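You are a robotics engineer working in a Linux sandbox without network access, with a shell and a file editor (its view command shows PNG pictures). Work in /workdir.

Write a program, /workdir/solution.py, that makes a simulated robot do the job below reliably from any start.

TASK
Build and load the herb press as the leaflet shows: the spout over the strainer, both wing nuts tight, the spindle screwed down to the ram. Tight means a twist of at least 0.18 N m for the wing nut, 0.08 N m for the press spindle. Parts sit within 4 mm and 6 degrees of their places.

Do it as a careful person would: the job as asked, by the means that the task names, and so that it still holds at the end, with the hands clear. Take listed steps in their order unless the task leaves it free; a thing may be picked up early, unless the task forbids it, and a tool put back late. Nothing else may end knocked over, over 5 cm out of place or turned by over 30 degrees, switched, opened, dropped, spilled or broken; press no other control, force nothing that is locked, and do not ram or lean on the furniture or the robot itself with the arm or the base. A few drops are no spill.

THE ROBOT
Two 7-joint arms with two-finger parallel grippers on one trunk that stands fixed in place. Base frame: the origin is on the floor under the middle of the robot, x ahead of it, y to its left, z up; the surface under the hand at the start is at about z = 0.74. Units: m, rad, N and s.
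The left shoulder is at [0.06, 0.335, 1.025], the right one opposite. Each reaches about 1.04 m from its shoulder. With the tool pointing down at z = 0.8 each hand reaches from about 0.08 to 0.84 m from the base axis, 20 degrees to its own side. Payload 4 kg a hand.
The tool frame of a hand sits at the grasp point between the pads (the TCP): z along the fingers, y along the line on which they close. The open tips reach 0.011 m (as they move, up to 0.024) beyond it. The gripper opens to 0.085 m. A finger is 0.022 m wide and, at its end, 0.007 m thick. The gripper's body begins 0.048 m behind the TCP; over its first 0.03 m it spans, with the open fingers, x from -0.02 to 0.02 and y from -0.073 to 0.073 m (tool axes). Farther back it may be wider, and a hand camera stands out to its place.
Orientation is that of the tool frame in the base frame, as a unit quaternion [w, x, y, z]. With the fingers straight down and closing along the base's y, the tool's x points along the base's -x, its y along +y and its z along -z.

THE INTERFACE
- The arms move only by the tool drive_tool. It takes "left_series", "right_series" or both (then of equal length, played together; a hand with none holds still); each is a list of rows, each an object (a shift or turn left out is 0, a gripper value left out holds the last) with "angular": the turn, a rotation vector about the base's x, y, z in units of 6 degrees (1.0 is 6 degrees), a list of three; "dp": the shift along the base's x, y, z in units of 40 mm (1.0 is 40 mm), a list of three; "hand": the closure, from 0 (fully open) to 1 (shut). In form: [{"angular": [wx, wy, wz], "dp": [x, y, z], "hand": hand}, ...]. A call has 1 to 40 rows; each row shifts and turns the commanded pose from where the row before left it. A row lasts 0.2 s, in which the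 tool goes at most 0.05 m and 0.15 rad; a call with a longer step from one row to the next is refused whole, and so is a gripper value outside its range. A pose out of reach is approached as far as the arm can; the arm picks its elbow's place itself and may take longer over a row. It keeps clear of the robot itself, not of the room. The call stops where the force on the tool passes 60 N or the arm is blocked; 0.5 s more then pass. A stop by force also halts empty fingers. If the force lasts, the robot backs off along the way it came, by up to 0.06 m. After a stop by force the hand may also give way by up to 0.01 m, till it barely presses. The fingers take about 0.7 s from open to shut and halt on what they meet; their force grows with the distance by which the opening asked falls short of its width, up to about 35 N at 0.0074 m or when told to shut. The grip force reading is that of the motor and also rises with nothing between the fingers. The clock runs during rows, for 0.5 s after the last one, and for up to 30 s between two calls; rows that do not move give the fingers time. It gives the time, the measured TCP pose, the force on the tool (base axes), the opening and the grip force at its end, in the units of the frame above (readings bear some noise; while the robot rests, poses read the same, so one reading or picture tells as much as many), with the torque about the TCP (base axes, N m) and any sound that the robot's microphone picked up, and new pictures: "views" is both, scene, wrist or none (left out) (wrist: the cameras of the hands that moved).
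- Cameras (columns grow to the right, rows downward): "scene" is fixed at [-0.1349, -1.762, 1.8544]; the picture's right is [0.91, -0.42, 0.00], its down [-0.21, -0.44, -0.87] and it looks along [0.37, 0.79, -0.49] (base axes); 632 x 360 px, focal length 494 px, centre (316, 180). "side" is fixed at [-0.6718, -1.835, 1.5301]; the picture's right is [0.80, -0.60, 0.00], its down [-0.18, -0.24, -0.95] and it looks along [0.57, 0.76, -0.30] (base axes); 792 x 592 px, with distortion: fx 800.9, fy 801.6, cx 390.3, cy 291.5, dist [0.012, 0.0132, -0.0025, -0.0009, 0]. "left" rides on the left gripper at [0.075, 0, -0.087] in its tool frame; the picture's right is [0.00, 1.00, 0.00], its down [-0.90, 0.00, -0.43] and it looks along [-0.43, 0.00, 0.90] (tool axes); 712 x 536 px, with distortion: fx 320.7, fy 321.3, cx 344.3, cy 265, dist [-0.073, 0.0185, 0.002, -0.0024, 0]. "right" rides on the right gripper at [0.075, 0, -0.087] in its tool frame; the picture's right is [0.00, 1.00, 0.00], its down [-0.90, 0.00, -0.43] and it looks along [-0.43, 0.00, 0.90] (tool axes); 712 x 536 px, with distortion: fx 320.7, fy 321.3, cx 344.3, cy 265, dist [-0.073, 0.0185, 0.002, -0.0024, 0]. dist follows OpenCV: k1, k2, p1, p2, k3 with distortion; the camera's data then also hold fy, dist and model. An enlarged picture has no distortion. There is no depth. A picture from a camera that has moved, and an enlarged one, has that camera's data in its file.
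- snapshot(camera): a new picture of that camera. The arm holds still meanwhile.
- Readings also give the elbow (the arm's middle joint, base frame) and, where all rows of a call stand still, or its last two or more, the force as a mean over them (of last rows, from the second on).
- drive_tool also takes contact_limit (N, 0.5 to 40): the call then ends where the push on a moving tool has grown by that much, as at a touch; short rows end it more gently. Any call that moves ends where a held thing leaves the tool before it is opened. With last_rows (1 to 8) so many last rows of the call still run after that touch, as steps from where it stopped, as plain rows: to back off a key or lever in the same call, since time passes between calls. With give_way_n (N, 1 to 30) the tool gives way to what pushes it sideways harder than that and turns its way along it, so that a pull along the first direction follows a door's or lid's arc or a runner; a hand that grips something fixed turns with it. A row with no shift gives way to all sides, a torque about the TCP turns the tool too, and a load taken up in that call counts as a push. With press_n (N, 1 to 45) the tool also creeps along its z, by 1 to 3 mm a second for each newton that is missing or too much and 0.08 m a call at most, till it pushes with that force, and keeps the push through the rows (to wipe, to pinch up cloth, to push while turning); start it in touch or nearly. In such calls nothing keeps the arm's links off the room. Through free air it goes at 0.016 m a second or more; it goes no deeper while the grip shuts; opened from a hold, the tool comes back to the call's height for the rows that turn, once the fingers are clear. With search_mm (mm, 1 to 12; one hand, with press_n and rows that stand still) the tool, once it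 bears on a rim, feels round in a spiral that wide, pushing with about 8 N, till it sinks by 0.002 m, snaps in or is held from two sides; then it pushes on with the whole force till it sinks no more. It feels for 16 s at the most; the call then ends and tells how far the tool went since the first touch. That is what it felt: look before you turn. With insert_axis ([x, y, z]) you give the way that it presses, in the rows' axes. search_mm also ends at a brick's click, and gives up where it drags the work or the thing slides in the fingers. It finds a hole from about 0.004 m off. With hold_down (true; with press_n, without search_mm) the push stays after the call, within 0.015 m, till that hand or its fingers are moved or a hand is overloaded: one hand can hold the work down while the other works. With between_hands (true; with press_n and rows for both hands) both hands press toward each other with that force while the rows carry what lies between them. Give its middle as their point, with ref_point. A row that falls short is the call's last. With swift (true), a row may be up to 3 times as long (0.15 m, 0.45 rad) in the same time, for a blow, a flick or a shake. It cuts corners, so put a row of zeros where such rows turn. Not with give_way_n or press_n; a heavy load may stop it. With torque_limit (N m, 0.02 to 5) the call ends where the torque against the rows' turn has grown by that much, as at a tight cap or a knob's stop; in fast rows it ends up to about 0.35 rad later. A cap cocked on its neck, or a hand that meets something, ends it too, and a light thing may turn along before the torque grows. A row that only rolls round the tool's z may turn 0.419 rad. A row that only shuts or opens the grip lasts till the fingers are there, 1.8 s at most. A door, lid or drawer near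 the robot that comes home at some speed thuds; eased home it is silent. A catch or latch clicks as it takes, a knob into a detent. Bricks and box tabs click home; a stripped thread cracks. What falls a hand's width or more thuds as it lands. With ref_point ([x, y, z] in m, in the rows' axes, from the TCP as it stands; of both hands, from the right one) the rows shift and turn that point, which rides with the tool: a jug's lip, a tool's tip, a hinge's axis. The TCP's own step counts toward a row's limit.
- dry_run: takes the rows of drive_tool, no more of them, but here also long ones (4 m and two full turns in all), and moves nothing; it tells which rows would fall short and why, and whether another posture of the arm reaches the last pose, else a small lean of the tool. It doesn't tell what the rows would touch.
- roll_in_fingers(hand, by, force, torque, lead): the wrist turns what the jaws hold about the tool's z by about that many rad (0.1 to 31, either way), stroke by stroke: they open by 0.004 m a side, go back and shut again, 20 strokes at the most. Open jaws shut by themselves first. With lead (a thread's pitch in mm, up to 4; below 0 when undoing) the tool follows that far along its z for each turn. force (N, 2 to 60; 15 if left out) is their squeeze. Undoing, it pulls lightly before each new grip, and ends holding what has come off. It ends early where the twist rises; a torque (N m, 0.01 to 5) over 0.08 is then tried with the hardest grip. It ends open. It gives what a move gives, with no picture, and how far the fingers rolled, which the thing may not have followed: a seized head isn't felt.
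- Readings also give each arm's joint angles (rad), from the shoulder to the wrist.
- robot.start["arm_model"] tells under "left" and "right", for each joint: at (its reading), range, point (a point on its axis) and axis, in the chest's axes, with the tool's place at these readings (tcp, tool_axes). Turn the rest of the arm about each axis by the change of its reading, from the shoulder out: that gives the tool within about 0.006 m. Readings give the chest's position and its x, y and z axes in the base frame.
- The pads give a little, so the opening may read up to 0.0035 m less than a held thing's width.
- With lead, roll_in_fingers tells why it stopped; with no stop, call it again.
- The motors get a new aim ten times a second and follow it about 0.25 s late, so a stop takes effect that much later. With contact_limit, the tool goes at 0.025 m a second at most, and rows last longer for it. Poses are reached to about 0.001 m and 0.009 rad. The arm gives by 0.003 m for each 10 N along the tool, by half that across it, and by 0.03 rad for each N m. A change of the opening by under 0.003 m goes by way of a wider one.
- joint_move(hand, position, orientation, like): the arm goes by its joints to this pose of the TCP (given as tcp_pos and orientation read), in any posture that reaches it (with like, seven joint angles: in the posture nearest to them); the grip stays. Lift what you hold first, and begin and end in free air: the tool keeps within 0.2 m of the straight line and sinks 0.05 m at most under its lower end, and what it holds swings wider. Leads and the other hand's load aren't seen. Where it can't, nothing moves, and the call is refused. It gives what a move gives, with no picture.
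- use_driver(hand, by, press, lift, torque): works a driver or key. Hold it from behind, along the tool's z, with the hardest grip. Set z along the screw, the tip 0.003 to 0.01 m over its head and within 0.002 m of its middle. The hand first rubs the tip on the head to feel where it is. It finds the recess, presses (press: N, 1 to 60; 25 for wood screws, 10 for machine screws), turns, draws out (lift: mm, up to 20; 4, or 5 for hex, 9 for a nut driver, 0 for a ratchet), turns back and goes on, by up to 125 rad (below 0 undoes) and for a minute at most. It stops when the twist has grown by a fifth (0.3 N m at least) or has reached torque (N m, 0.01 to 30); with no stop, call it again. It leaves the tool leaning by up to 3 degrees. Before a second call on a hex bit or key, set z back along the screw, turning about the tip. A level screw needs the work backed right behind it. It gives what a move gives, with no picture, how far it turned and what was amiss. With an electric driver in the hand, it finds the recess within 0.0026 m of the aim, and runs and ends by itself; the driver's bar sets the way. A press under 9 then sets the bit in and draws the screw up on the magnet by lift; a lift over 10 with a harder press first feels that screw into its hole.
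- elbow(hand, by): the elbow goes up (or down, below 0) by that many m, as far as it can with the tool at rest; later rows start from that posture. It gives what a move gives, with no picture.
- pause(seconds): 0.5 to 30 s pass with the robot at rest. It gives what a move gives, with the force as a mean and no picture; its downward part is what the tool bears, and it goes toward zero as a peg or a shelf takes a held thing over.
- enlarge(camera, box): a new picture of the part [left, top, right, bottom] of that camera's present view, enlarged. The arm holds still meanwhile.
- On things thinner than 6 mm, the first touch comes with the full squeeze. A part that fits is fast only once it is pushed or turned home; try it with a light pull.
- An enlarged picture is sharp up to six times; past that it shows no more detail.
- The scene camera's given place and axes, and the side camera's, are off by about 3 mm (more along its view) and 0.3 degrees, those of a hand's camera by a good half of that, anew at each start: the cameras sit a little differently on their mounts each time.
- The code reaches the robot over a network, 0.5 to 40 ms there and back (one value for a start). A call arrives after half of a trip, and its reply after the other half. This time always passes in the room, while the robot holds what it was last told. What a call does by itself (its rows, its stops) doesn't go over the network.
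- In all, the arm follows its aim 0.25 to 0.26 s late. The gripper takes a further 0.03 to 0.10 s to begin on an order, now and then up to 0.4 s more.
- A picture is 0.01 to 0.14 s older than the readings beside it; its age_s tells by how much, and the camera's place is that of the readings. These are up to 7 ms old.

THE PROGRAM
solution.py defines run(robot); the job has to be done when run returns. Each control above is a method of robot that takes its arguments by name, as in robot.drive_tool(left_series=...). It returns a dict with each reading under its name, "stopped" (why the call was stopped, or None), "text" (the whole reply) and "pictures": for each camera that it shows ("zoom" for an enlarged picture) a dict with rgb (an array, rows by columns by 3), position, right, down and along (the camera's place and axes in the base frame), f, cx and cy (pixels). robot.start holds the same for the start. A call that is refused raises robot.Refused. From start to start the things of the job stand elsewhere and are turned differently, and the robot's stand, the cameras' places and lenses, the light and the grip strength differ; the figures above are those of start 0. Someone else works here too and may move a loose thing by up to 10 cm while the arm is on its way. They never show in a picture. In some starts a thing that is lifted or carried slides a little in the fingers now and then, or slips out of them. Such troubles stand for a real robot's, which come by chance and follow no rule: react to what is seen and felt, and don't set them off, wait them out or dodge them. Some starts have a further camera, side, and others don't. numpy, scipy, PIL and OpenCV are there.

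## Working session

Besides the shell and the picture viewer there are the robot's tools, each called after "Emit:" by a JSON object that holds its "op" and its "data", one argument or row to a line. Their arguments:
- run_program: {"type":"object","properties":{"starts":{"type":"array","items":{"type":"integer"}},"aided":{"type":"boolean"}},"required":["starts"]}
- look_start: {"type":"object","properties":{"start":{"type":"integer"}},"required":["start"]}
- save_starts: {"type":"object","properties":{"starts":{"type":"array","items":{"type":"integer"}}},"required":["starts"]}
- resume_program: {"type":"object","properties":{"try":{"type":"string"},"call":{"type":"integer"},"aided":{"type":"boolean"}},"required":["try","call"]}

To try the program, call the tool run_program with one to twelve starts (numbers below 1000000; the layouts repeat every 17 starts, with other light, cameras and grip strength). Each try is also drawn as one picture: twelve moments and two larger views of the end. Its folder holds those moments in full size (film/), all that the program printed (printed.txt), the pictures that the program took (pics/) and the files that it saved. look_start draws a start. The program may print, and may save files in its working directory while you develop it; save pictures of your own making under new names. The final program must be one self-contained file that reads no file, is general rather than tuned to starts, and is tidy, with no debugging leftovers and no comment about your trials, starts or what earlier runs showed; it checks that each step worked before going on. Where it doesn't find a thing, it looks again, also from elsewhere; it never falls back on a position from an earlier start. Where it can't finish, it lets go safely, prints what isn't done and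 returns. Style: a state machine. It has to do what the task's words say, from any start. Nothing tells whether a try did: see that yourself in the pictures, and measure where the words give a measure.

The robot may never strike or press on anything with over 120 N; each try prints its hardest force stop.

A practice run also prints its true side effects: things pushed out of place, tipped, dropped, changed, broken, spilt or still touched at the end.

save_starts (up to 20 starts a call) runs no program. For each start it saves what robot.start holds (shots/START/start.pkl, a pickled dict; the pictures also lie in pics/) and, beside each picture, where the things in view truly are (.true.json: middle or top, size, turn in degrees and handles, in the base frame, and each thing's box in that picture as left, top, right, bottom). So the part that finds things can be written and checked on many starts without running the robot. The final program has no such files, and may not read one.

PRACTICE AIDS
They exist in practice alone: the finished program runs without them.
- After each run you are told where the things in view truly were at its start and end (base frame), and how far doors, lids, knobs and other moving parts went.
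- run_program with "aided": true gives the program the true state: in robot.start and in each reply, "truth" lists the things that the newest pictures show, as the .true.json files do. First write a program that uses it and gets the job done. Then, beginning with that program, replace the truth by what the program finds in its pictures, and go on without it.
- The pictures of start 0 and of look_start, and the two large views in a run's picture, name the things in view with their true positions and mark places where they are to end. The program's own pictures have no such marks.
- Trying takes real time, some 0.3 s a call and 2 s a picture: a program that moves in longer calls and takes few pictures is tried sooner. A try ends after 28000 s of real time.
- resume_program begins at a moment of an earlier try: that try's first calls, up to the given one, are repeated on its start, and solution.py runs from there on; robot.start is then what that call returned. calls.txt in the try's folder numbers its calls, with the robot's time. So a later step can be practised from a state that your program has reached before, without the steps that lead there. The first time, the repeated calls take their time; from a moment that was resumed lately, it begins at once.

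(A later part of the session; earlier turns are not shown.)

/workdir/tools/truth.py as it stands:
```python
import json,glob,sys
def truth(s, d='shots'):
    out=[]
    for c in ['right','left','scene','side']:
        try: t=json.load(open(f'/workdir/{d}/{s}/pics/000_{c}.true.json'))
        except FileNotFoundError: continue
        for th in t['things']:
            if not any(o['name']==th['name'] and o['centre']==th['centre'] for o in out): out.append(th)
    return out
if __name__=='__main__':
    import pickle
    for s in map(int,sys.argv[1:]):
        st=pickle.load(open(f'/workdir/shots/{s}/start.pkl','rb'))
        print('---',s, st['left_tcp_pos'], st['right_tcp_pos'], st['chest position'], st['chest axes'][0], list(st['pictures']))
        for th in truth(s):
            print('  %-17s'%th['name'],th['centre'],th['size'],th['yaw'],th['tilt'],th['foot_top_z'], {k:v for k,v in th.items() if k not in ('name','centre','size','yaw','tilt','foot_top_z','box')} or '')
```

View /workdir/view/starts_0.png

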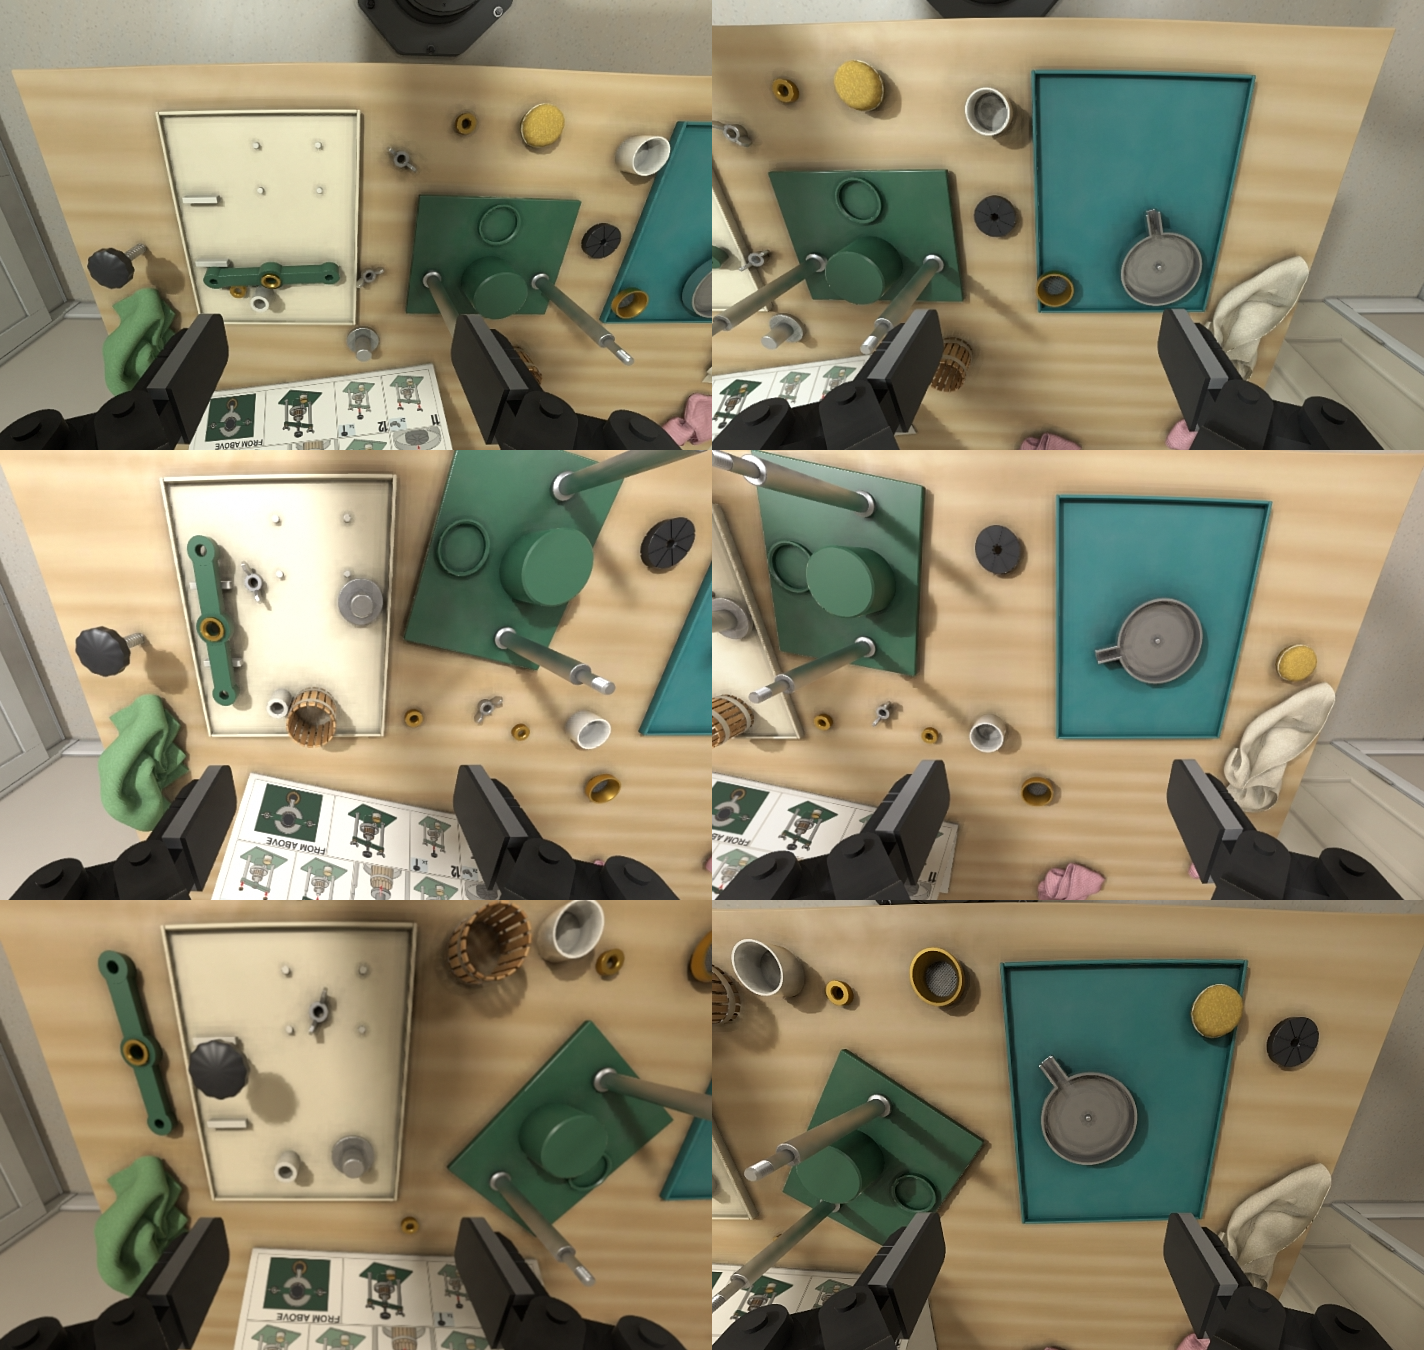

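```bash
cd /workdir; sed -i "s/th\['centre'\],th\['size'\],th\['yaw'\],th\['tilt'\],th\['foot_top_z'\]/th.get('centre'),th.get('yaw'),th.get('tilt'),th.get('foot_top_z')/; s/o\['centre'\]==th\['centre'\]/o.get('centre')==th.get('centre')/" tools/truth.py; python3 tools/truth.py 8 9 10 11 12 13 14 15 16
cat > solution.py <<'E'
import numpy as np
from PIL import Image
def run(robot):
    r=robot.enlarge(camera='side',box=[440,215,600,335])
    Image.fromarray(r['pictures']['zoom']['rgb']).save('leaf_side.png')
    print({k:(v.shape if k=='rgb' else v) for k,v in r['pictures']['zoom'].items()})
    print(r['text'])
    p=robot.start['right_tcp_pos']
    # camera looks ahead: turn hand 180 so that the picture is upright
    r=robot.joint_move(hand='right',position=[0.62,-0.3,1.08],orientation=[0,0,1,0])
    print(r['text'])
    r=robot.drive_tool(right_series=[{'angular':[0,-1,0]}]*7,views='wrist')
    print(r['text'])
    for i,b in enumerate([[0,0,712,536],[100,50,400,275],[300,50,600,275],[100,200,400,425],[300,200,600,425]]):
        r=robot.enlarge(camera='right',box=b)
        Image.fromarray(r['pictures']['zoom']['rgb']).save(f'leaf_{i}.png')
        print({k:(v.shape if k=='rgb' else v) for k,v in r['pictures']['zoom'].items()})
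E
```

```text
--- 8 [0.4318, 0.158, 1.1036] [0.4676, -0.2768, 1.0637] [-0.0, 0.0, 1.0248] [1.0, 0.0004, 0.0] ['scene', 'right', 'left', 'side']
  press frame       [0.617, 0.023, 0.833] -93.0 0 [0.74, 0.926] 
  oil cup           [0.547, 0.292, 0.76] 89.0 0 [0.745, 0.775] 
  brass strainer    [0.668, 0.19, 0.749] -39.0 0 [0.74, 0.758] 
  drip pan          [0.524, 0.421, 0.757] -14.0 0 [0.745, 0.769] 
  drain disc        [0.296, 0.141, 0.745] 13.0 0 [0.74, 0.751] 
  herb bag          [0.401, 0.159, 0.752] -178.0 0 [0.74, 0.765] 
  stave basket      [0.452, 0.026, 0.767] -73.0 0 [0.74, 0.795] 
  press ram         [0.436, -0.251, 0.766] 161.0 0 [0.745, 0.787] 
  press beam        [0.7, -0.261, 0.75] -84.0 0 [0.74, 0.76] 
  brass collar      [0.505, -0.248, 0.749] 31.0 0 [0.745, 0.754] 
  brass collar      [0.49, -0.085, 0.744] -152.0 0 [0.74, 0.749] 
  wing nut          [0.336, 0.036, 0.75] -64.0 0 [0.74, 0.761] 
  wing nut          [0.526, -0.414, 0.75] 7.0 0 [0.74, 0.761] 
  press spindle     [0.61, -0.201, 0.784] 89.0 0 [0.745, 0.823] 
  cream parts tray  [0.518, -0.26, 0.76] -89.0 0 [0.74, 0.78] 
  green face cloth  [0.68, -0.475, 0.771] None None None {'corners': [[0.59, -0.445, 0.744], [0.618, -0.524, 0.743], [0.752, -0.502, 0.757], [0.784, -0.468, 0.745]], 'top_z': 0.827}
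--- 9 [0.4271, 0.17, 1.086] [0.4892, -0.2377, 1.0041] [0.0001, 0.0001, 1.0248] [1.0, 0.0004, 0.0] ['scene', 'right', 'left', 'side']
  press frame       [0.625, -0.005, 0.833] -90.0 0 [0.74, 0.926] 
  oil cup           [0.477, 0.029, 0.755] 172.0 0 [0.74, 0.77] 
  brass strainer    [0.529, 0.474, 0.749] -115.0 0 [0.74, 0.758] 
  drip pan          [0.709, 0.337, 0.758] 43.0 1 [0.745, 0.771] 
  drain disc        [0.538, 0.347, 0.75] 21.0 0 [0.745, 0.756] 
  herb bag          [0.637, 0.154, 0.752] -167.0 0 [0.74, 0.765] 
  stave basket      [0.664, -0.296, 0.772] 1.0 0 [0.745, 0.8] 
  press ram         [0.486, -0.166, 0.761] -54.0 0 [0.74, 0.782] 
  press beam        [0.539, -0.392, 0.767] 176.0 3 [0.752, 0.781] 
  brass collar      [0.803, -0.145, 0.744] -113.0 0 [0.74, 0.749] 
  brass collar      [0.47, -0.324, 0.749] 104.0 0 [0.745, 0.754] 
  wing nut          [0.701, -0.179, 0.752] 133.0 14 [0.736, 0.769] 
  wing nut          [0.415, -0.099, 0.75] -89.0 0 [0.74, 0.761] 
  press spindle     [0.762, -0.352, 0.779] -46.0 0 [0.74, 0.818] 
  cream parts tray  [0.595, -0.315, 0.76] -90.0 0 [0.74, 0.78] 
  teal parts tray   [0.595, 0.305, 0.746] -90.0 0 [0.74, 0.752] 
--- 10 [0.5404, 0.0588, 1.0618] [0.4491, -0.3063, 1.0853] [-0.0001, 0.0, 1.0248] [1.0, 0.0004, 0.0] ['scene', 'right', 'left', 'side']
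  press frame       [0.527, -0.027, 0.833] -155.0 0 [0.74, 0.926] 
  oil cup           [0.427, 0.168, 0.76] -49.0 0 [0.745, 0.775] 
  brass strainer    [0.315, 0.115, 0.751] -97.0 6 [0.739, 0.763] 
  drip pan          [0.538, 0.311, 0.757] 66.0 0 [0.745, 0.769] 
  drain disc        [0.327, 0.343, 0.75] 145.0 0 [0.745, 0.756] 
  herb bag          [0.698, 0.17, 0.752] 142.0 0 [0.74, 0.765] 
  stave basket      [0.353, -0.336, 0.772] -127.0 0 [0.745, 0.8] 
  press ram         [0.459, -0.519, 0.761] -46.0 0 [0.74, 0.782] 
  press beam        [0.459, -0.296, 0.76] -94.0 3 [0.745, 0.774] 
  brass collar      [0.319, -0.145, 0.744] 79.0 0 [0.74, 0.749] 
  brass collar      [0.294, -0.186, 0.744] 95.0 0 [0.74, 0.749] 
  wing nut          [0.529, -0.191, 0.75] 152.0 0 [0.74, 0.761] 
  wing nut          [0.617, -0.343, 0.75] 144.0 0 [0.74, 0.761] 
  press spindle     [0.621, -0.412, 0.779] -86.0 0 [0.74, 0.818] 
  cream parts tray  [0.445, -0.365, 0.76] -90.0 0 [0.74, 0.78] 
  teal parts tray   [0.445, 0.255, 0.746] -90.0 0 [0.74, 0.752] 
--- 11 [0.4498, 0.0954, 1.1015] [0.4759, -0.2626, 1.0427] [-0.0001, 0.0, 1.0249] [1.0, 0.0004, 0.0] ['scene', 'right', 'left', 'side']
  press frame       [0.567, -0.024, 0.833] -96.0 0 [0.74, 0.926] 
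  oil cup           [0.396, 0.086, 0.755] 165.0 0 [0.74, 0.77] 
  brass strainer    [0.38, 0.165, 0.749] 131.0 0 [0.74, 0.758] 
  drip pan          [0.546, 0.386, 0.757] 19.0 1 [0.744, 0.77] 
  drain disc        [0.709, 0.158, 0.745] -60.0 0 [0.74, 0.751] 
  herb bag          [0.665, 0.371, 0.757] 3.0 0 [0.745, 0.77] 
  stave basket      [0.722, -0.177, 0.767] -7.0 0 [0.74, 0.795] 
  press ram         [0.507, -0.314, 0.766] 78.0 0 [0.745, 0.787] 
  press beam        [0.446, -0.407, 0.765] -18.0 3 [0.75, 0.779] 
  brass collar      [0.484, -0.174, 0.744] -60.0 0 [0.74, 0.749] 
  brass collar      [0.414, -0.147, 0.744] -39.0 0 [0.74, 0.749] 
  wing nut          [0.402, -0.05, 0.75] -32.0 0 [0.74, 0.761] 
  wing nut          [0.733, -0.338, 0.75] 120.0 0 [0.74, 0.761] 
  press spindle     [0.612, -0.324, 0.784] 77.0 0 [0.745, 0.823] 
  cream parts tray  [0.534, -0.324, 0.76] -90.0 0 [0.74, 0.78] 
  teal parts tray   [0.562, 0.329, 0.746] -90.0 0 [0.74, 0.752] 
--- 12 [0.3749, 0.0301, 1.0076] [0.417, -0.3489, 1.0727] [0.0, 0.0001, 1.0249] [1.0, 0.0004, 0.0] ['scene', 'right', 'left', 'side']
  press frame       [0.507, -0.085, 0.833] -82.0 0 [0.74, 0.926] 
  oil cup           [0.277, -0.01, 0.755] 82.0 0 [0.74, 0.77] 
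  brass strainer    [0.346, 0.225, 0.754] -34.0 0 [0.745, 0.763] 
  drip pan          [0.556, 0.222, 0.757] -165.0 1 [0.745, 0.77] 
  drain disc        [0.433, 0.288, 0.75] 28.0 0 [0.745, 0.756] 
  herb bag          [0.35, 0.067, 0.752] -98.0 0 [0.74, 0.765] 
  stave basket      [0.347, -0.19, 0.767] -177.0 0 [0.74, 0.795] 
  press ram         [0.353, -0.041, 0.761] 114.0 0 [0.74, 0.782] 
  press beam        [0.441, -0.455, 0.764] 119.0 19 [0.748, 0.781] 
  brass collar      [0.331, -0.122, 0.744] -113.0 0 [0.74, 0.749] 
  brass collar      [0.554, -0.276, 0.749] 149.0 0 [0.745, 0.754] 
  wing nut          [0.462, -0.32, 0.755] 105.0 0 [0.745, 0.766] 
  wing nut          [0.27, -0.407, 0.75] 130.0 0 [0.74, 0.761] 
  press spindle     [0.636, -0.443, 0.779] -14.0 0 [0.74, 0.818] 
  cream parts tray  [0.462, -0.381, 0.76] -87.0 0 [0.74, 0.78] 
  teal parts tray   [0.458, 0.264, 0.746] -90.0 0 [0.74, 0.752] 
--- 13 [0.4949, 0.3849, 1.0357] [0.4384, -0.1388, 1.0776] [0.0001, -0.0001, 1.0248] [1.0, 0.0004, 0.0] ['scene', 'right', 'left', 'side']
  press frame       [0.537, 0.123, 0.833] 92.0 0 [0.74, 0.926] 
  oil cup           [0.693, 0.239, 0.755] 133.0 0 [0.74, 0.77] 
  brass strainer    [0.55, 0.309, 0.754] -122.0 0 [0.745, 0.763] 
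  drip pan          [0.679, 0.443, 0.757] -167.0 0 [0.745, 0.769] 
  drain disc        [0.529, 0.587, 0.745] 47.0 0 [0.74, 0.751] 
  herb bag          [0.841, 0.277, 0.752] -2.0 0 [0.74, 0.765] 
  stave basket      [0.803, 0.016, 0.767] -152.0 0 [0.74, 0.795] 
  press ram         [0.714, 0.068, 0.761] 179.0 0 [0.74, 0.782] 
  press beam        [0.578, -0.062, 0.75] -4.0 0 [0.74, 0.76] 
  brass collar      [0.661, 0.126, 0.744] -62.0 0 [0.74, 0.749] 
  brass collar      [0.439, -0.054, 0.744] -8.0 0 [0.74, 0.749] 
  wing nut          [0.523, -0.362, 0.75] 4.0 0 [0.74, 0.761] 
  wing nut          [0.429, -0.212, 0.75] 65.0 0 [0.74, 0.761] 
  press spindle     [0.461, -0.296, 0.784] -5.0 0 [0.745, 0.823] 
  teal parts tray   [0.595, 0.405, 0.746] -90.0 0 [0.74, 0.752] 
  cream parts tray  [0.595, -0.215, 0.76] -90.0 0 [0.74, 0.78] 
--- 14 [0.4855, 0.2442, 1.0012] [0.4383, -0.1396, 1.0542] [0.0001, 0.0, 1.0247] [1.0, 0.0004, 0.0] ['scene', 'right', 'left', 'side']
  press frame       [0.555, 0.088, 0.833] -90.0 0 [0.74, 0.926] 
  oil cup           [0.355, 0.088, 0.755] 4.0 0 [0.74, 0.77] 
  brass strainer    [0.378, 0.239, 0.749] -114.0 0 [0.74, 0.758] 
  drip pan          [0.591, 0.439, 0.757] 91.0 0 [0.745, 0.769] 
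  drain disc        [0.421, 0.444, 0.75] 64.0 0 [0.745, 0.756] 
  herb bag          [0.741, 0.281, 0.752] 2.0 0 [0.74, 0.765] 
  stave basket      [0.414, -0.193, 0.772] 13.0 0 [0.745, 0.8] 
  press ram         [0.361, -0.065, 0.761] -108.0 0 [0.74, 0.782] 
  press beam        [0.472, -0.366, 0.759] 86.0 5 [0.74, 0.778] 
  brass collar      [0.349, 0.15, 0.744] -19.0 0 [0.74, 0.749] 
  brass collar      [0.518, -0.303, 0.749] 134.0 0 [0.745, 0.754] 
  wing nut          [0.397, 0.018, 0.75] 45.0 0 [0.74, 0.761] 
  wing nut          [0.405, -0.321, 0.755] 165.0 0 [0.745, 0.766] 
  press spindle     [0.599, -0.074, 0.779] 15.0 0 [0.74, 0.818] 
  teal parts tray   [0.485, 0.418, 0.746] -90.0 0 [0.74, 0.752] 
  cream parts tray  [0.495, -0.215, 0.76] -90.0 0 [0.74, 0.78] 
--- 15 [0.5159, 0.1709, 1.0368] [0.4692, -0.2744, 1.0254] [0.0001, 0.0002, 1.025] [1.0, 0.0004, 0.0] ['scene', 'right', 'left', 'side']
  press frame       [0.575, -0.105, 0.833] -90.0 0 [0.74, 0.926] 
  oil cup           [0.41, 0.016, 0.755] 27.0 0 [0.74, 0.77] 
  brass strainer    [0.436, 0.267, 0.754] 11.0 0 [0.745, 0.763] 
  drip pan          [0.563, 0.238, 0.757] -172.0 0 [0.745, 0.769] 
  drain disc        [0.718, 0.043, 0.745] 93.0 0 [0.74, 0.751] 
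  herb bag          [0.452, 0.378, 0.752] 100.0 0 [0.74, 0.765] 
  stave basket      [0.75, -0.104, 0.767] 61.0 0 [0.74, 0.795] 
  press ram         [0.538, -0.26, 0.761] 169.0 0 [0.74, 0.782] 
  press beam        [0.524, -0.503, 0.767] 8.0 0 [0.757, 0.777] 
  brass collar      [0.77, -0.216, 0.744] -130.0 0 [0.74, 0.749] 
  brass collar      [0.601, -0.437, 0.749] -48.0 0 [0.745, 0.754] 
  wing nut          [0.364, -0.373, 0.75] 60.0 0 [0.74, 0.761] 
  wing nut          [0.426, -0.255, 0.75] 1.0 0 [0.74, 0.761] 
  press spindle     [0.638, -0.347, 0.784] -111.0 0 [0.745, 0.823] 
  teal parts tray   [0.521, 0.228, 0.746] -93.0 0 [0.74, 0.752] 
  cream parts tray  [0.545, -0.415, 0.76] -90.0 0 [0.74, 0.78] 
--- 16 [0.4169, 0.1939, 1.0979] [0.4345, -0.1501, 1.098] [-0.0, 0.0, 1.0248] [1.0, 0.0, 0.0] ['scene', 'right', 'left', 'side']
  press frame       [0.578, 0.055, 0.833] -2.0 0 [0.74, 0.926] 
  oil cup           [0.314, 0.132, 0.755] 108.0 0 [0.74, 0.77] 
  brass strainer    [0.418, 0.51, 0.749] -18.0 0 [0.74, 0.758] 
  drip pan          [0.497, 0.28, 0.757] 0.0 0 [0.745, 0.769] 
  drain disc        [0.404, 0.13, 0.745] 139.0 0 [0.74, 0.751] 
  herb bag          [0.697, 0.236, 0.752] 82.0 0 [0.74, 0.765] 
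  stave basket      [0.348, -0.106, 0.767] 93.0 0 [0.74, 0.795] 
  press ram         [0.578, -0.178, 0.766] 168.0 0 [0.745, 0.787] 
  press beam        [0.43, -0.378, 0.765] 27.0 16 [0.738, 0.792] 
  brass collar      [0.452, -0.259, 0.749] -85.0 0 [0.745, 0.754] 
  brass collar      [0.71, -0.188, 0.744] 165.0 0 [0.74, 0.749] 
  wing nut          [0.537, -0.086, 0.75] -116.0 0 [0.74, 0.761] 
  wing nut          [0.368, -0.014, 0.75] -119.0 0 [0.74, 0.761] 
  press spindle     [0.451, -0.134, 0.779] -17.0 0 [0.74, 0.818] 
  cream parts tray  [0.495, -0.265, 0.76] -90.0 0 [0.74, 0.78] 
  teal parts tray   [0.495, 0.355, 0.746] -90.0 0 [0.74, 0.752] 
```

Emit:
{"op": "run_program", "data": {
  "starts": [0]
}}

```text
start 0: the program ran to its end; ended at 6 s after 8 calls; force stops 0; side effects: none; picture: runs/002_start0/film.png
truly, at the start (base frame, m): press frame middle [0.586, -0.058, 0.833], turned -91.0 degrees; oil cup middle [0.436, 0.11, 0.755], turned 43.0 degrees; brass strainer middle [0.652, 0.179, 0.754], turned -75.0 degrees; drip pan middle [0.607, 0.312, 0.757], turned -75.0 degrees; drain disc middle [0.556, 0.105, 0.745], turned -118.0 degrees; herb bag middle [0.407, -0.028, 0.752], turned -29.0 degrees; stave basket middle [0.776, 0.021, 0.767], turned 66.0 degrees; press ram middle [0.729, -0.233, 0.761], turned -94.0 degrees; press beam middle [0.607, -0.364, 0.761], turned -88.0 degrees; brass collar middle [0.635, -0.418, 0.749], turned -167.0 degrees; brass collar middle [0.408, -0.118, 0.744], turned -99.0 degrees; wing nut middle [0.45, -0.194, 0.75], turned -126.0 degrees; wing nut middle [0.61, -0.227, 0.752], turned -58.0 degrees; press spindle middle [0.571, -0.551, 0.779], turned -100.0 degrees; teal parts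 tray middle [0.545, 0.275, 0.746], turned -90.0 degrees; cream parts tray middle [0.545, -0.365, 0.76], turned -90.0 degrees
truly, at the end (base frame, m): press frame middle [0.586, -0.058, 0.833], turned -91.0 degrees; oil cup middle [0.436, 0.11, 0.755], turned 43.0 degrees; brass strainer middle [0.652, 0.179, 0.754], turned -75.0 degrees; drip pan middle [0.607, 0.312, 0.757], turned -75.0 degrees; drain disc middle [0.556, 0.105, 0.745], turned -118.0 degrees; herb bag middle [0.407, -0.028, 0.752], turned -29.0 degrees; stave basket middle [0.776, 0.021, 0.767], turned 66.0 degrees; press ram middle [0.729, -0.233, 0.761], turned -94.0 degrees; press beam middle [0.607, -0.364, 0.761], turned -88.0 degrees; brass collar middle [0.408, -0.118, 0.744], turned -99.0 degrees; wing nut middle [0.45, -0.194, 0.75], turned -126.0 degrees; wing nut middle [0.61, -0.227, 0.752], turned -58.0 degrees; press spindle middle [0.571, -0.551, 0.779], turned -100.0 degrees; teal parts tray middle [0.545, 0.275, 0.746], turned -90.0 degrees; cream parts tray middle [0.545, -0.365, 0.76], turned -90.0 degrees; press leaflet middle [0.911, -0.302, 0.873], turned -80.0 degrees
right_tcp_pos: [0.6196, -0.2996, 1.0795]
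right_orientation: [0.0, 0.0, 1.0, 0.001]
right_ft_force: [-0.7, -0.1, 0.1]
right_moment: [-0.01, -0.03, -0.01]
right_finger_gap: 0.0852
right_gripper_force: 0.1
right_joint angles: [-0.333, 0.84, -1.187, 0.845, 0.787, 1.808, 2.679]
right_elbow: [0.3488, -0.44, 1.3094]
chest position: [0.0001, 0.0001, 1.0248]
chest axes: [[1.0, 0.0, 0.0], [0.0, 1.0, 0.0], [0.0, 0.0, 1.0]]
time_s: 4.5
left_tcp_pos: [0.5129, 0.1792, 1.0413]
left_orientation: [0.0, -0.001, 1.0, 0.0]
left_ft_force: [-0.4, 0.1, -0.1]
left_moment: [0.0, -0.03, 0.02]
left_finger_gap: 0.0854
left_gripper_force: 0.1
left_joint angles: [-0.079, 0.494, -0.661, 1.33, 0.3, 1.417, 2.571]
left_elbow: [0.2529, 0.3521, 1.3968]
right_tcp_pos: [0.6195, -0.2998, 1.0796]
right_orientation: [0.358, -0.002, 0.934, -0.001]
right_ft_force: [0.6, 1.2, 0.0]
right_moment: [-0.01, -0.04, 0.03]
right_finger_gap: 0.0852
right_gripper_force: 0.0
right_joint angles: [-0.848, 0.426, -1.286, 1.808, 1.037, 0.681, 2.217]
right_elbow: [0.1627, -0.4626, 1.4099]
right joints allow a turn about the tool's z of: [6.283, -1.047]
chest position: [0.0, 0.0001, 1.0248]
chest axes: [[1.0, 0.0, 0.0001], [0.0, 1.0, 0.0], [-0.0001, 0.0, 1.0]]
{'position': array([ 0.5054, -0.3002,  1.0941]), 'right': array([-0.0025,  1.    , -0.0036]), 'down': array([0.3846, 0.0043, 0.923 ]), 'along': array([ 0.923 ,  0.001 , -0.3846]), 'f': 296.7, 'cx': 340.7, 'cy': 268.8, 'age_s': 0.095, 'rgb': (539, 712, 3)}
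{'position': array([ 0.5056, -0.3005,  1.094 ]), 'right': array([-0.003 ,  1.    , -0.0028]), 'down': array([0.3842, 0.0037, 0.9232]), 'along': array([ 0.9232,  0.0017, -0.3842]), 'f': 720.5, 'cx': 581.0, 'cy': 515.1, 'age_s': 0.099, 'rgb': (539, 712, 3)}
{'position': array([ 0.5057, -0.3005,  1.094 ]), 'right': array([-0.0031,  1.    , -0.0025]), 'down': array([0.3843, 0.0035, 0.9232]), 'along': array([ 0.9232,  0.0019, -0.3843]), 'f': 710.5, 'cx': 100.5, 'cy': 514.7, 'age_s': 0.093, 'rgb': (539, 712, 3)}
{'position': array([ 0.5058, -0.3005,  1.094 ]), 'right': array([-0.0032,  1.    , -0.0023]), 'down': array([0.3844, 0.0034, 0.9231]), 'along': array([ 0.9231,  0.002 , -0.3844]), 'f': 731.7, 'cx': 582.0, 'cy': 156.6, 'age_s': 0.117, 'rgb': (539, 712, 3)}
{'position': array([ 0.5058, -0.3005,  1.094 ]), 'right': array([-0.0031,  1.    , -0.0023]), 'down': array([0.3845, 0.0033, 0.9231]), 'along': array([ 0.9231,  0.002 , -0.3845]), 'f': 721.4, 'cx': 100.6, 'cy': 157.1, 'age_s': 0.121, 'rgb': (539, 712, 3)}
```

```bash
cd /workdir; ls -R runs | head -60; cat runs/002_start0/calls.txt; head -c 1500 runs/002_start0/printed.txt
```

```text
runs:
002_start0

runs/002_start0:
calls.txt
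film
film.png
leaf_0.png
leaf_1.png
leaf_2.png
leaf_3.png
leaf_4.png
leaf_side.png
pics
printed.txt
solution.py

runs/002_start0/film:
00_0s.png
01_0s.png
02_0s.png
03_5s.png
04_5s.png
05_5s.png
06_5s.png
07_5s.png
08_5s.png
09_6s.png
10_6s.png
11_6s.png

runs/002_start0/pics:
000_left.json
000_left.png
000_right.json
000_right.png
000_scene.json
000_scene.png
000_side.json
000_side.png
001_zoom.json
001_zoom.png
003_right.json
003_right.png
004_zoom.json
004_zoom.png
005_zoom.json
005_zoom.png
006_zoom.json
006_zoom.png
008_zoom.json
008_zoom.png
009_zoom.json
009_zoom.png
1 0.1 s enlarge
2 2.6 s joint_move
3 4.5 s drive_tool
4 4.6 s enlarge
5 4.8 s enlarge
6 5.1 s enlarge
7 5.4 s enlarge
8 5.7 s enlarge
{'position': array([-0.6718, -1.835 ,  1.5301]), 'right': array([ 0.7988, -0.6016,  0.    ]), 'down': array([-0.1796, -0.2384, -0.9544]), 'along': array([ 0.5742,  0.7624, -0.2985]), 'f': 3923.5, 'cx': -239.5, 'cy': 374.0, 'age_s': 0.102, 'rgb': (588, 792, 3)}
4.90 times; it has an f, cx and cy of its own
time_s: 2.6
left_tcp_pos: [0.513, 0.1792, 1.0414]
left_orientation: [0.0, -0.001, 1.0, 0.0]
left_ft_force: [0.7, -0.3, -0.8]
left_moment: [0.01, -0.04, -0.01]
left_finger_gap: 0.0854
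left_gripper_force: 0.0
left_joint angles: [-0.079, 0.494, -0.661, 1.33, 0.3, 1.417, 2.571]
left_elbow: [0.2529, 0.3521, 1.3968]
right_tcp_pos: [0.6196, -0.2996, 1.0795]
right_orientation: [0.0, 0.0, 1.0, 0.001]
right_ft_force: [-0.7, -0.1, 0.1]
right_moment: [-0.01, -0.03, -0.01]
right_finger_gap: 0.0852
right_gripper_force: 0.1
right_joint angles: [-0.333, 0.84, -1.187, 0.845, 0.787, 1.808, 2.679]
right_elbow: [0.3488, -0.44, 1.3094]
chest position: [0.0001, 0.0001, 1.0248]
chest axes: [[1.0, 0.0, 0.0], [0.0, 1.0, 0.0], [0.0, 0.0, 1.0]]
time_s: 4.5
left_tcp_pos: [0.5129, 0.1792, 1.0413]
left_orientation: [0.0, -0.001, 1.0, 0.0]
left_ft_force: [-0.4, 0.1, -0.1]
left_moment: [0.0, -0.03, 0.02]
left_finger_gap: 0.0854
left_gripper_force: 0.1
left_joint angles: [-0.079, 0.494, -0.661, 1.33, 0.3, 1.417, 2.571]
left_elbow: [0.2529, 0.3521, 1.3968]
right_tcp_pos: [0.6195, -0.2998, 1.0796]
right_orientation: [0.358, -0.002, 0.934, -0.001]
right_ft_force: [0.6, 1.2, 0.0]
right_moment: [-0.01, -0.04, 0.
```

View /workdir/runs/002_start0/leaf_0.png

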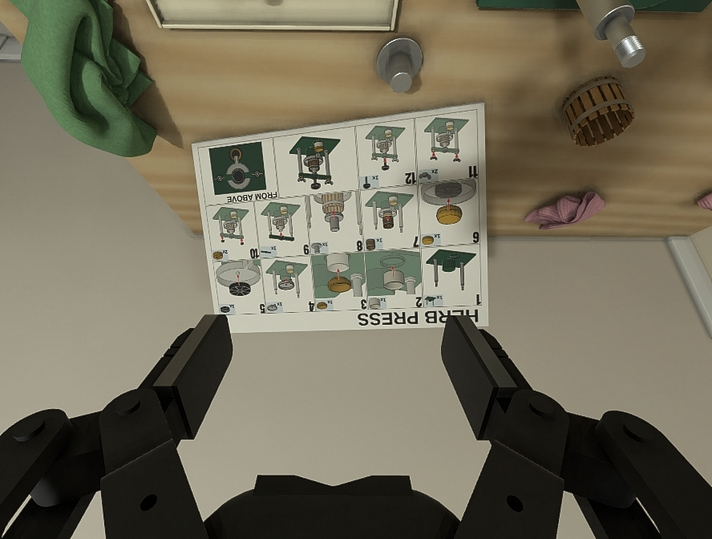

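```bash
cd /workdir; cat > solution.py <<'E'
import numpy as np
from PIL import Image
def run(robot):
    r=robot.joint_move(hand='right',position=[0.62,-0.3,1.08],orientation=[0,0,1,0])
    r=robot.drive_tool(right_series=[{'angular':[0,-1,0]}]*7,views='wrist')
    i=0
    for y in (245,180,110):
        for x in (375,285,190):
            r=robot.enlarge(camera='right',box=[x,y,x+118,y+89])
            Image.fromarray(r['pictures']['zoom']['rgb'][::-1,::-1]).save(f'leaf_{i}.png'); i+=1
E
```

```text
(no output)
```

Emit:
{"op": "run_program", "data": {
  "starts": [0]
}}

```text
start 0: the program ran to its end; ended at 7 s after 11 calls; force stops 0; side effects: none; picture: runs/003_start0/film.png
truly, at the start (base frame, m): press frame middle [0.586, -0.058, 0.833], turned -91.0 degrees; oil cup middle [0.436, 0.11, 0.755], turned 43.0 degrees; brass strainer middle [0.652, 0.179, 0.754], turned -75.0 degrees; drip pan middle [0.607, 0.312, 0.757], turned -75.0 degrees; drain disc middle [0.556, 0.105, 0.745], turned -118.0 degrees; herb bag middle [0.407, -0.028, 0.752], turned -29.0 degrees; stave basket middle [0.776, 0.021, 0.767], turned 66.0 degrees; press ram middle [0.729, -0.233, 0.761], turned -94.0 degrees; press beam middle [0.607, -0.364, 0.761], turned -88.0 degrees; brass collar middle [0.635, -0.418, 0.749], turned -167.0 degrees; brass collar middle [0.408, -0.118, 0.744], turned -99.0 degrees; wing nut middle [0.45, -0.194, 0.75], turned -126.0 degrees; wing nut middle [0.61, -0.227, 0.752], turned -58.0 degrees; press spindle middle [0.571, -0.551, 0.779], turned -100.0 degrees; teal parts tray middle [0.545, 0.275, 0.746], turned -90.0 degrees; cream parts tray middle [0.545, -0.365, 0.76], turned -90.0 degrees
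truly, at the end (base frame, m): press frame middle [0.586, -0.058, 0.833], turned -91.0 degrees; oil cup middle [0.436, 0.11, 0.755], turned 43.0 degrees; brass strainer middle [0.652, 0.179, 0.754], turned -75.0 degrees; drip pan middle [0.607, 0.312, 0.757], turned -75.0 degrees; drain disc middle [0.556, 0.105, 0.745], turned -118.0 degrees; herb bag middle [0.407, -0.028, 0.752], turned -29.0 degrees; stave basket middle [0.776, 0.021, 0.767], turned 66.0 degrees; press ram middle [0.729, -0.233, 0.761], turned -94.0 degrees; press beam middle [0.607, -0.364, 0.761], turned -88.0 degrees; brass collar middle [0.408, -0.118, 0.744], turned -99.0 degrees; wing nut middle [0.45, -0.194, 0.75], turned -126.0 degrees; wing nut middle [0.61, -0.227, 0.752], turned -58.0 degrees; press spindle middle [0.571, -0.551, 0.779], turned -100.0 degrees; teal parts tray middle [0.545, 0.275, 0.746], turned -90.0 degrees; cream parts tray middle [0.545, -0.365, 0.76], turned -90.0 degrees; press leaflet middle [0.911, -0.302, 0.873], turned -80.0 degrees
```

```bash
cd /workdir; d=$(ls -d runs/* | tail -1); python3 - $d <<'E'
import sys
from PIL import Image
import numpy as np
d=sys.argv[1]
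a=[np.array(Image.open(f'{d}/leaf_{i}.png')) for i in range(9)]
for k in range(3):
    Image.fromarray(np.hstack(a[3*k:3*k+3])).save(f'view/leaf_row{k}.png')
E
```

```text
(no output)
```

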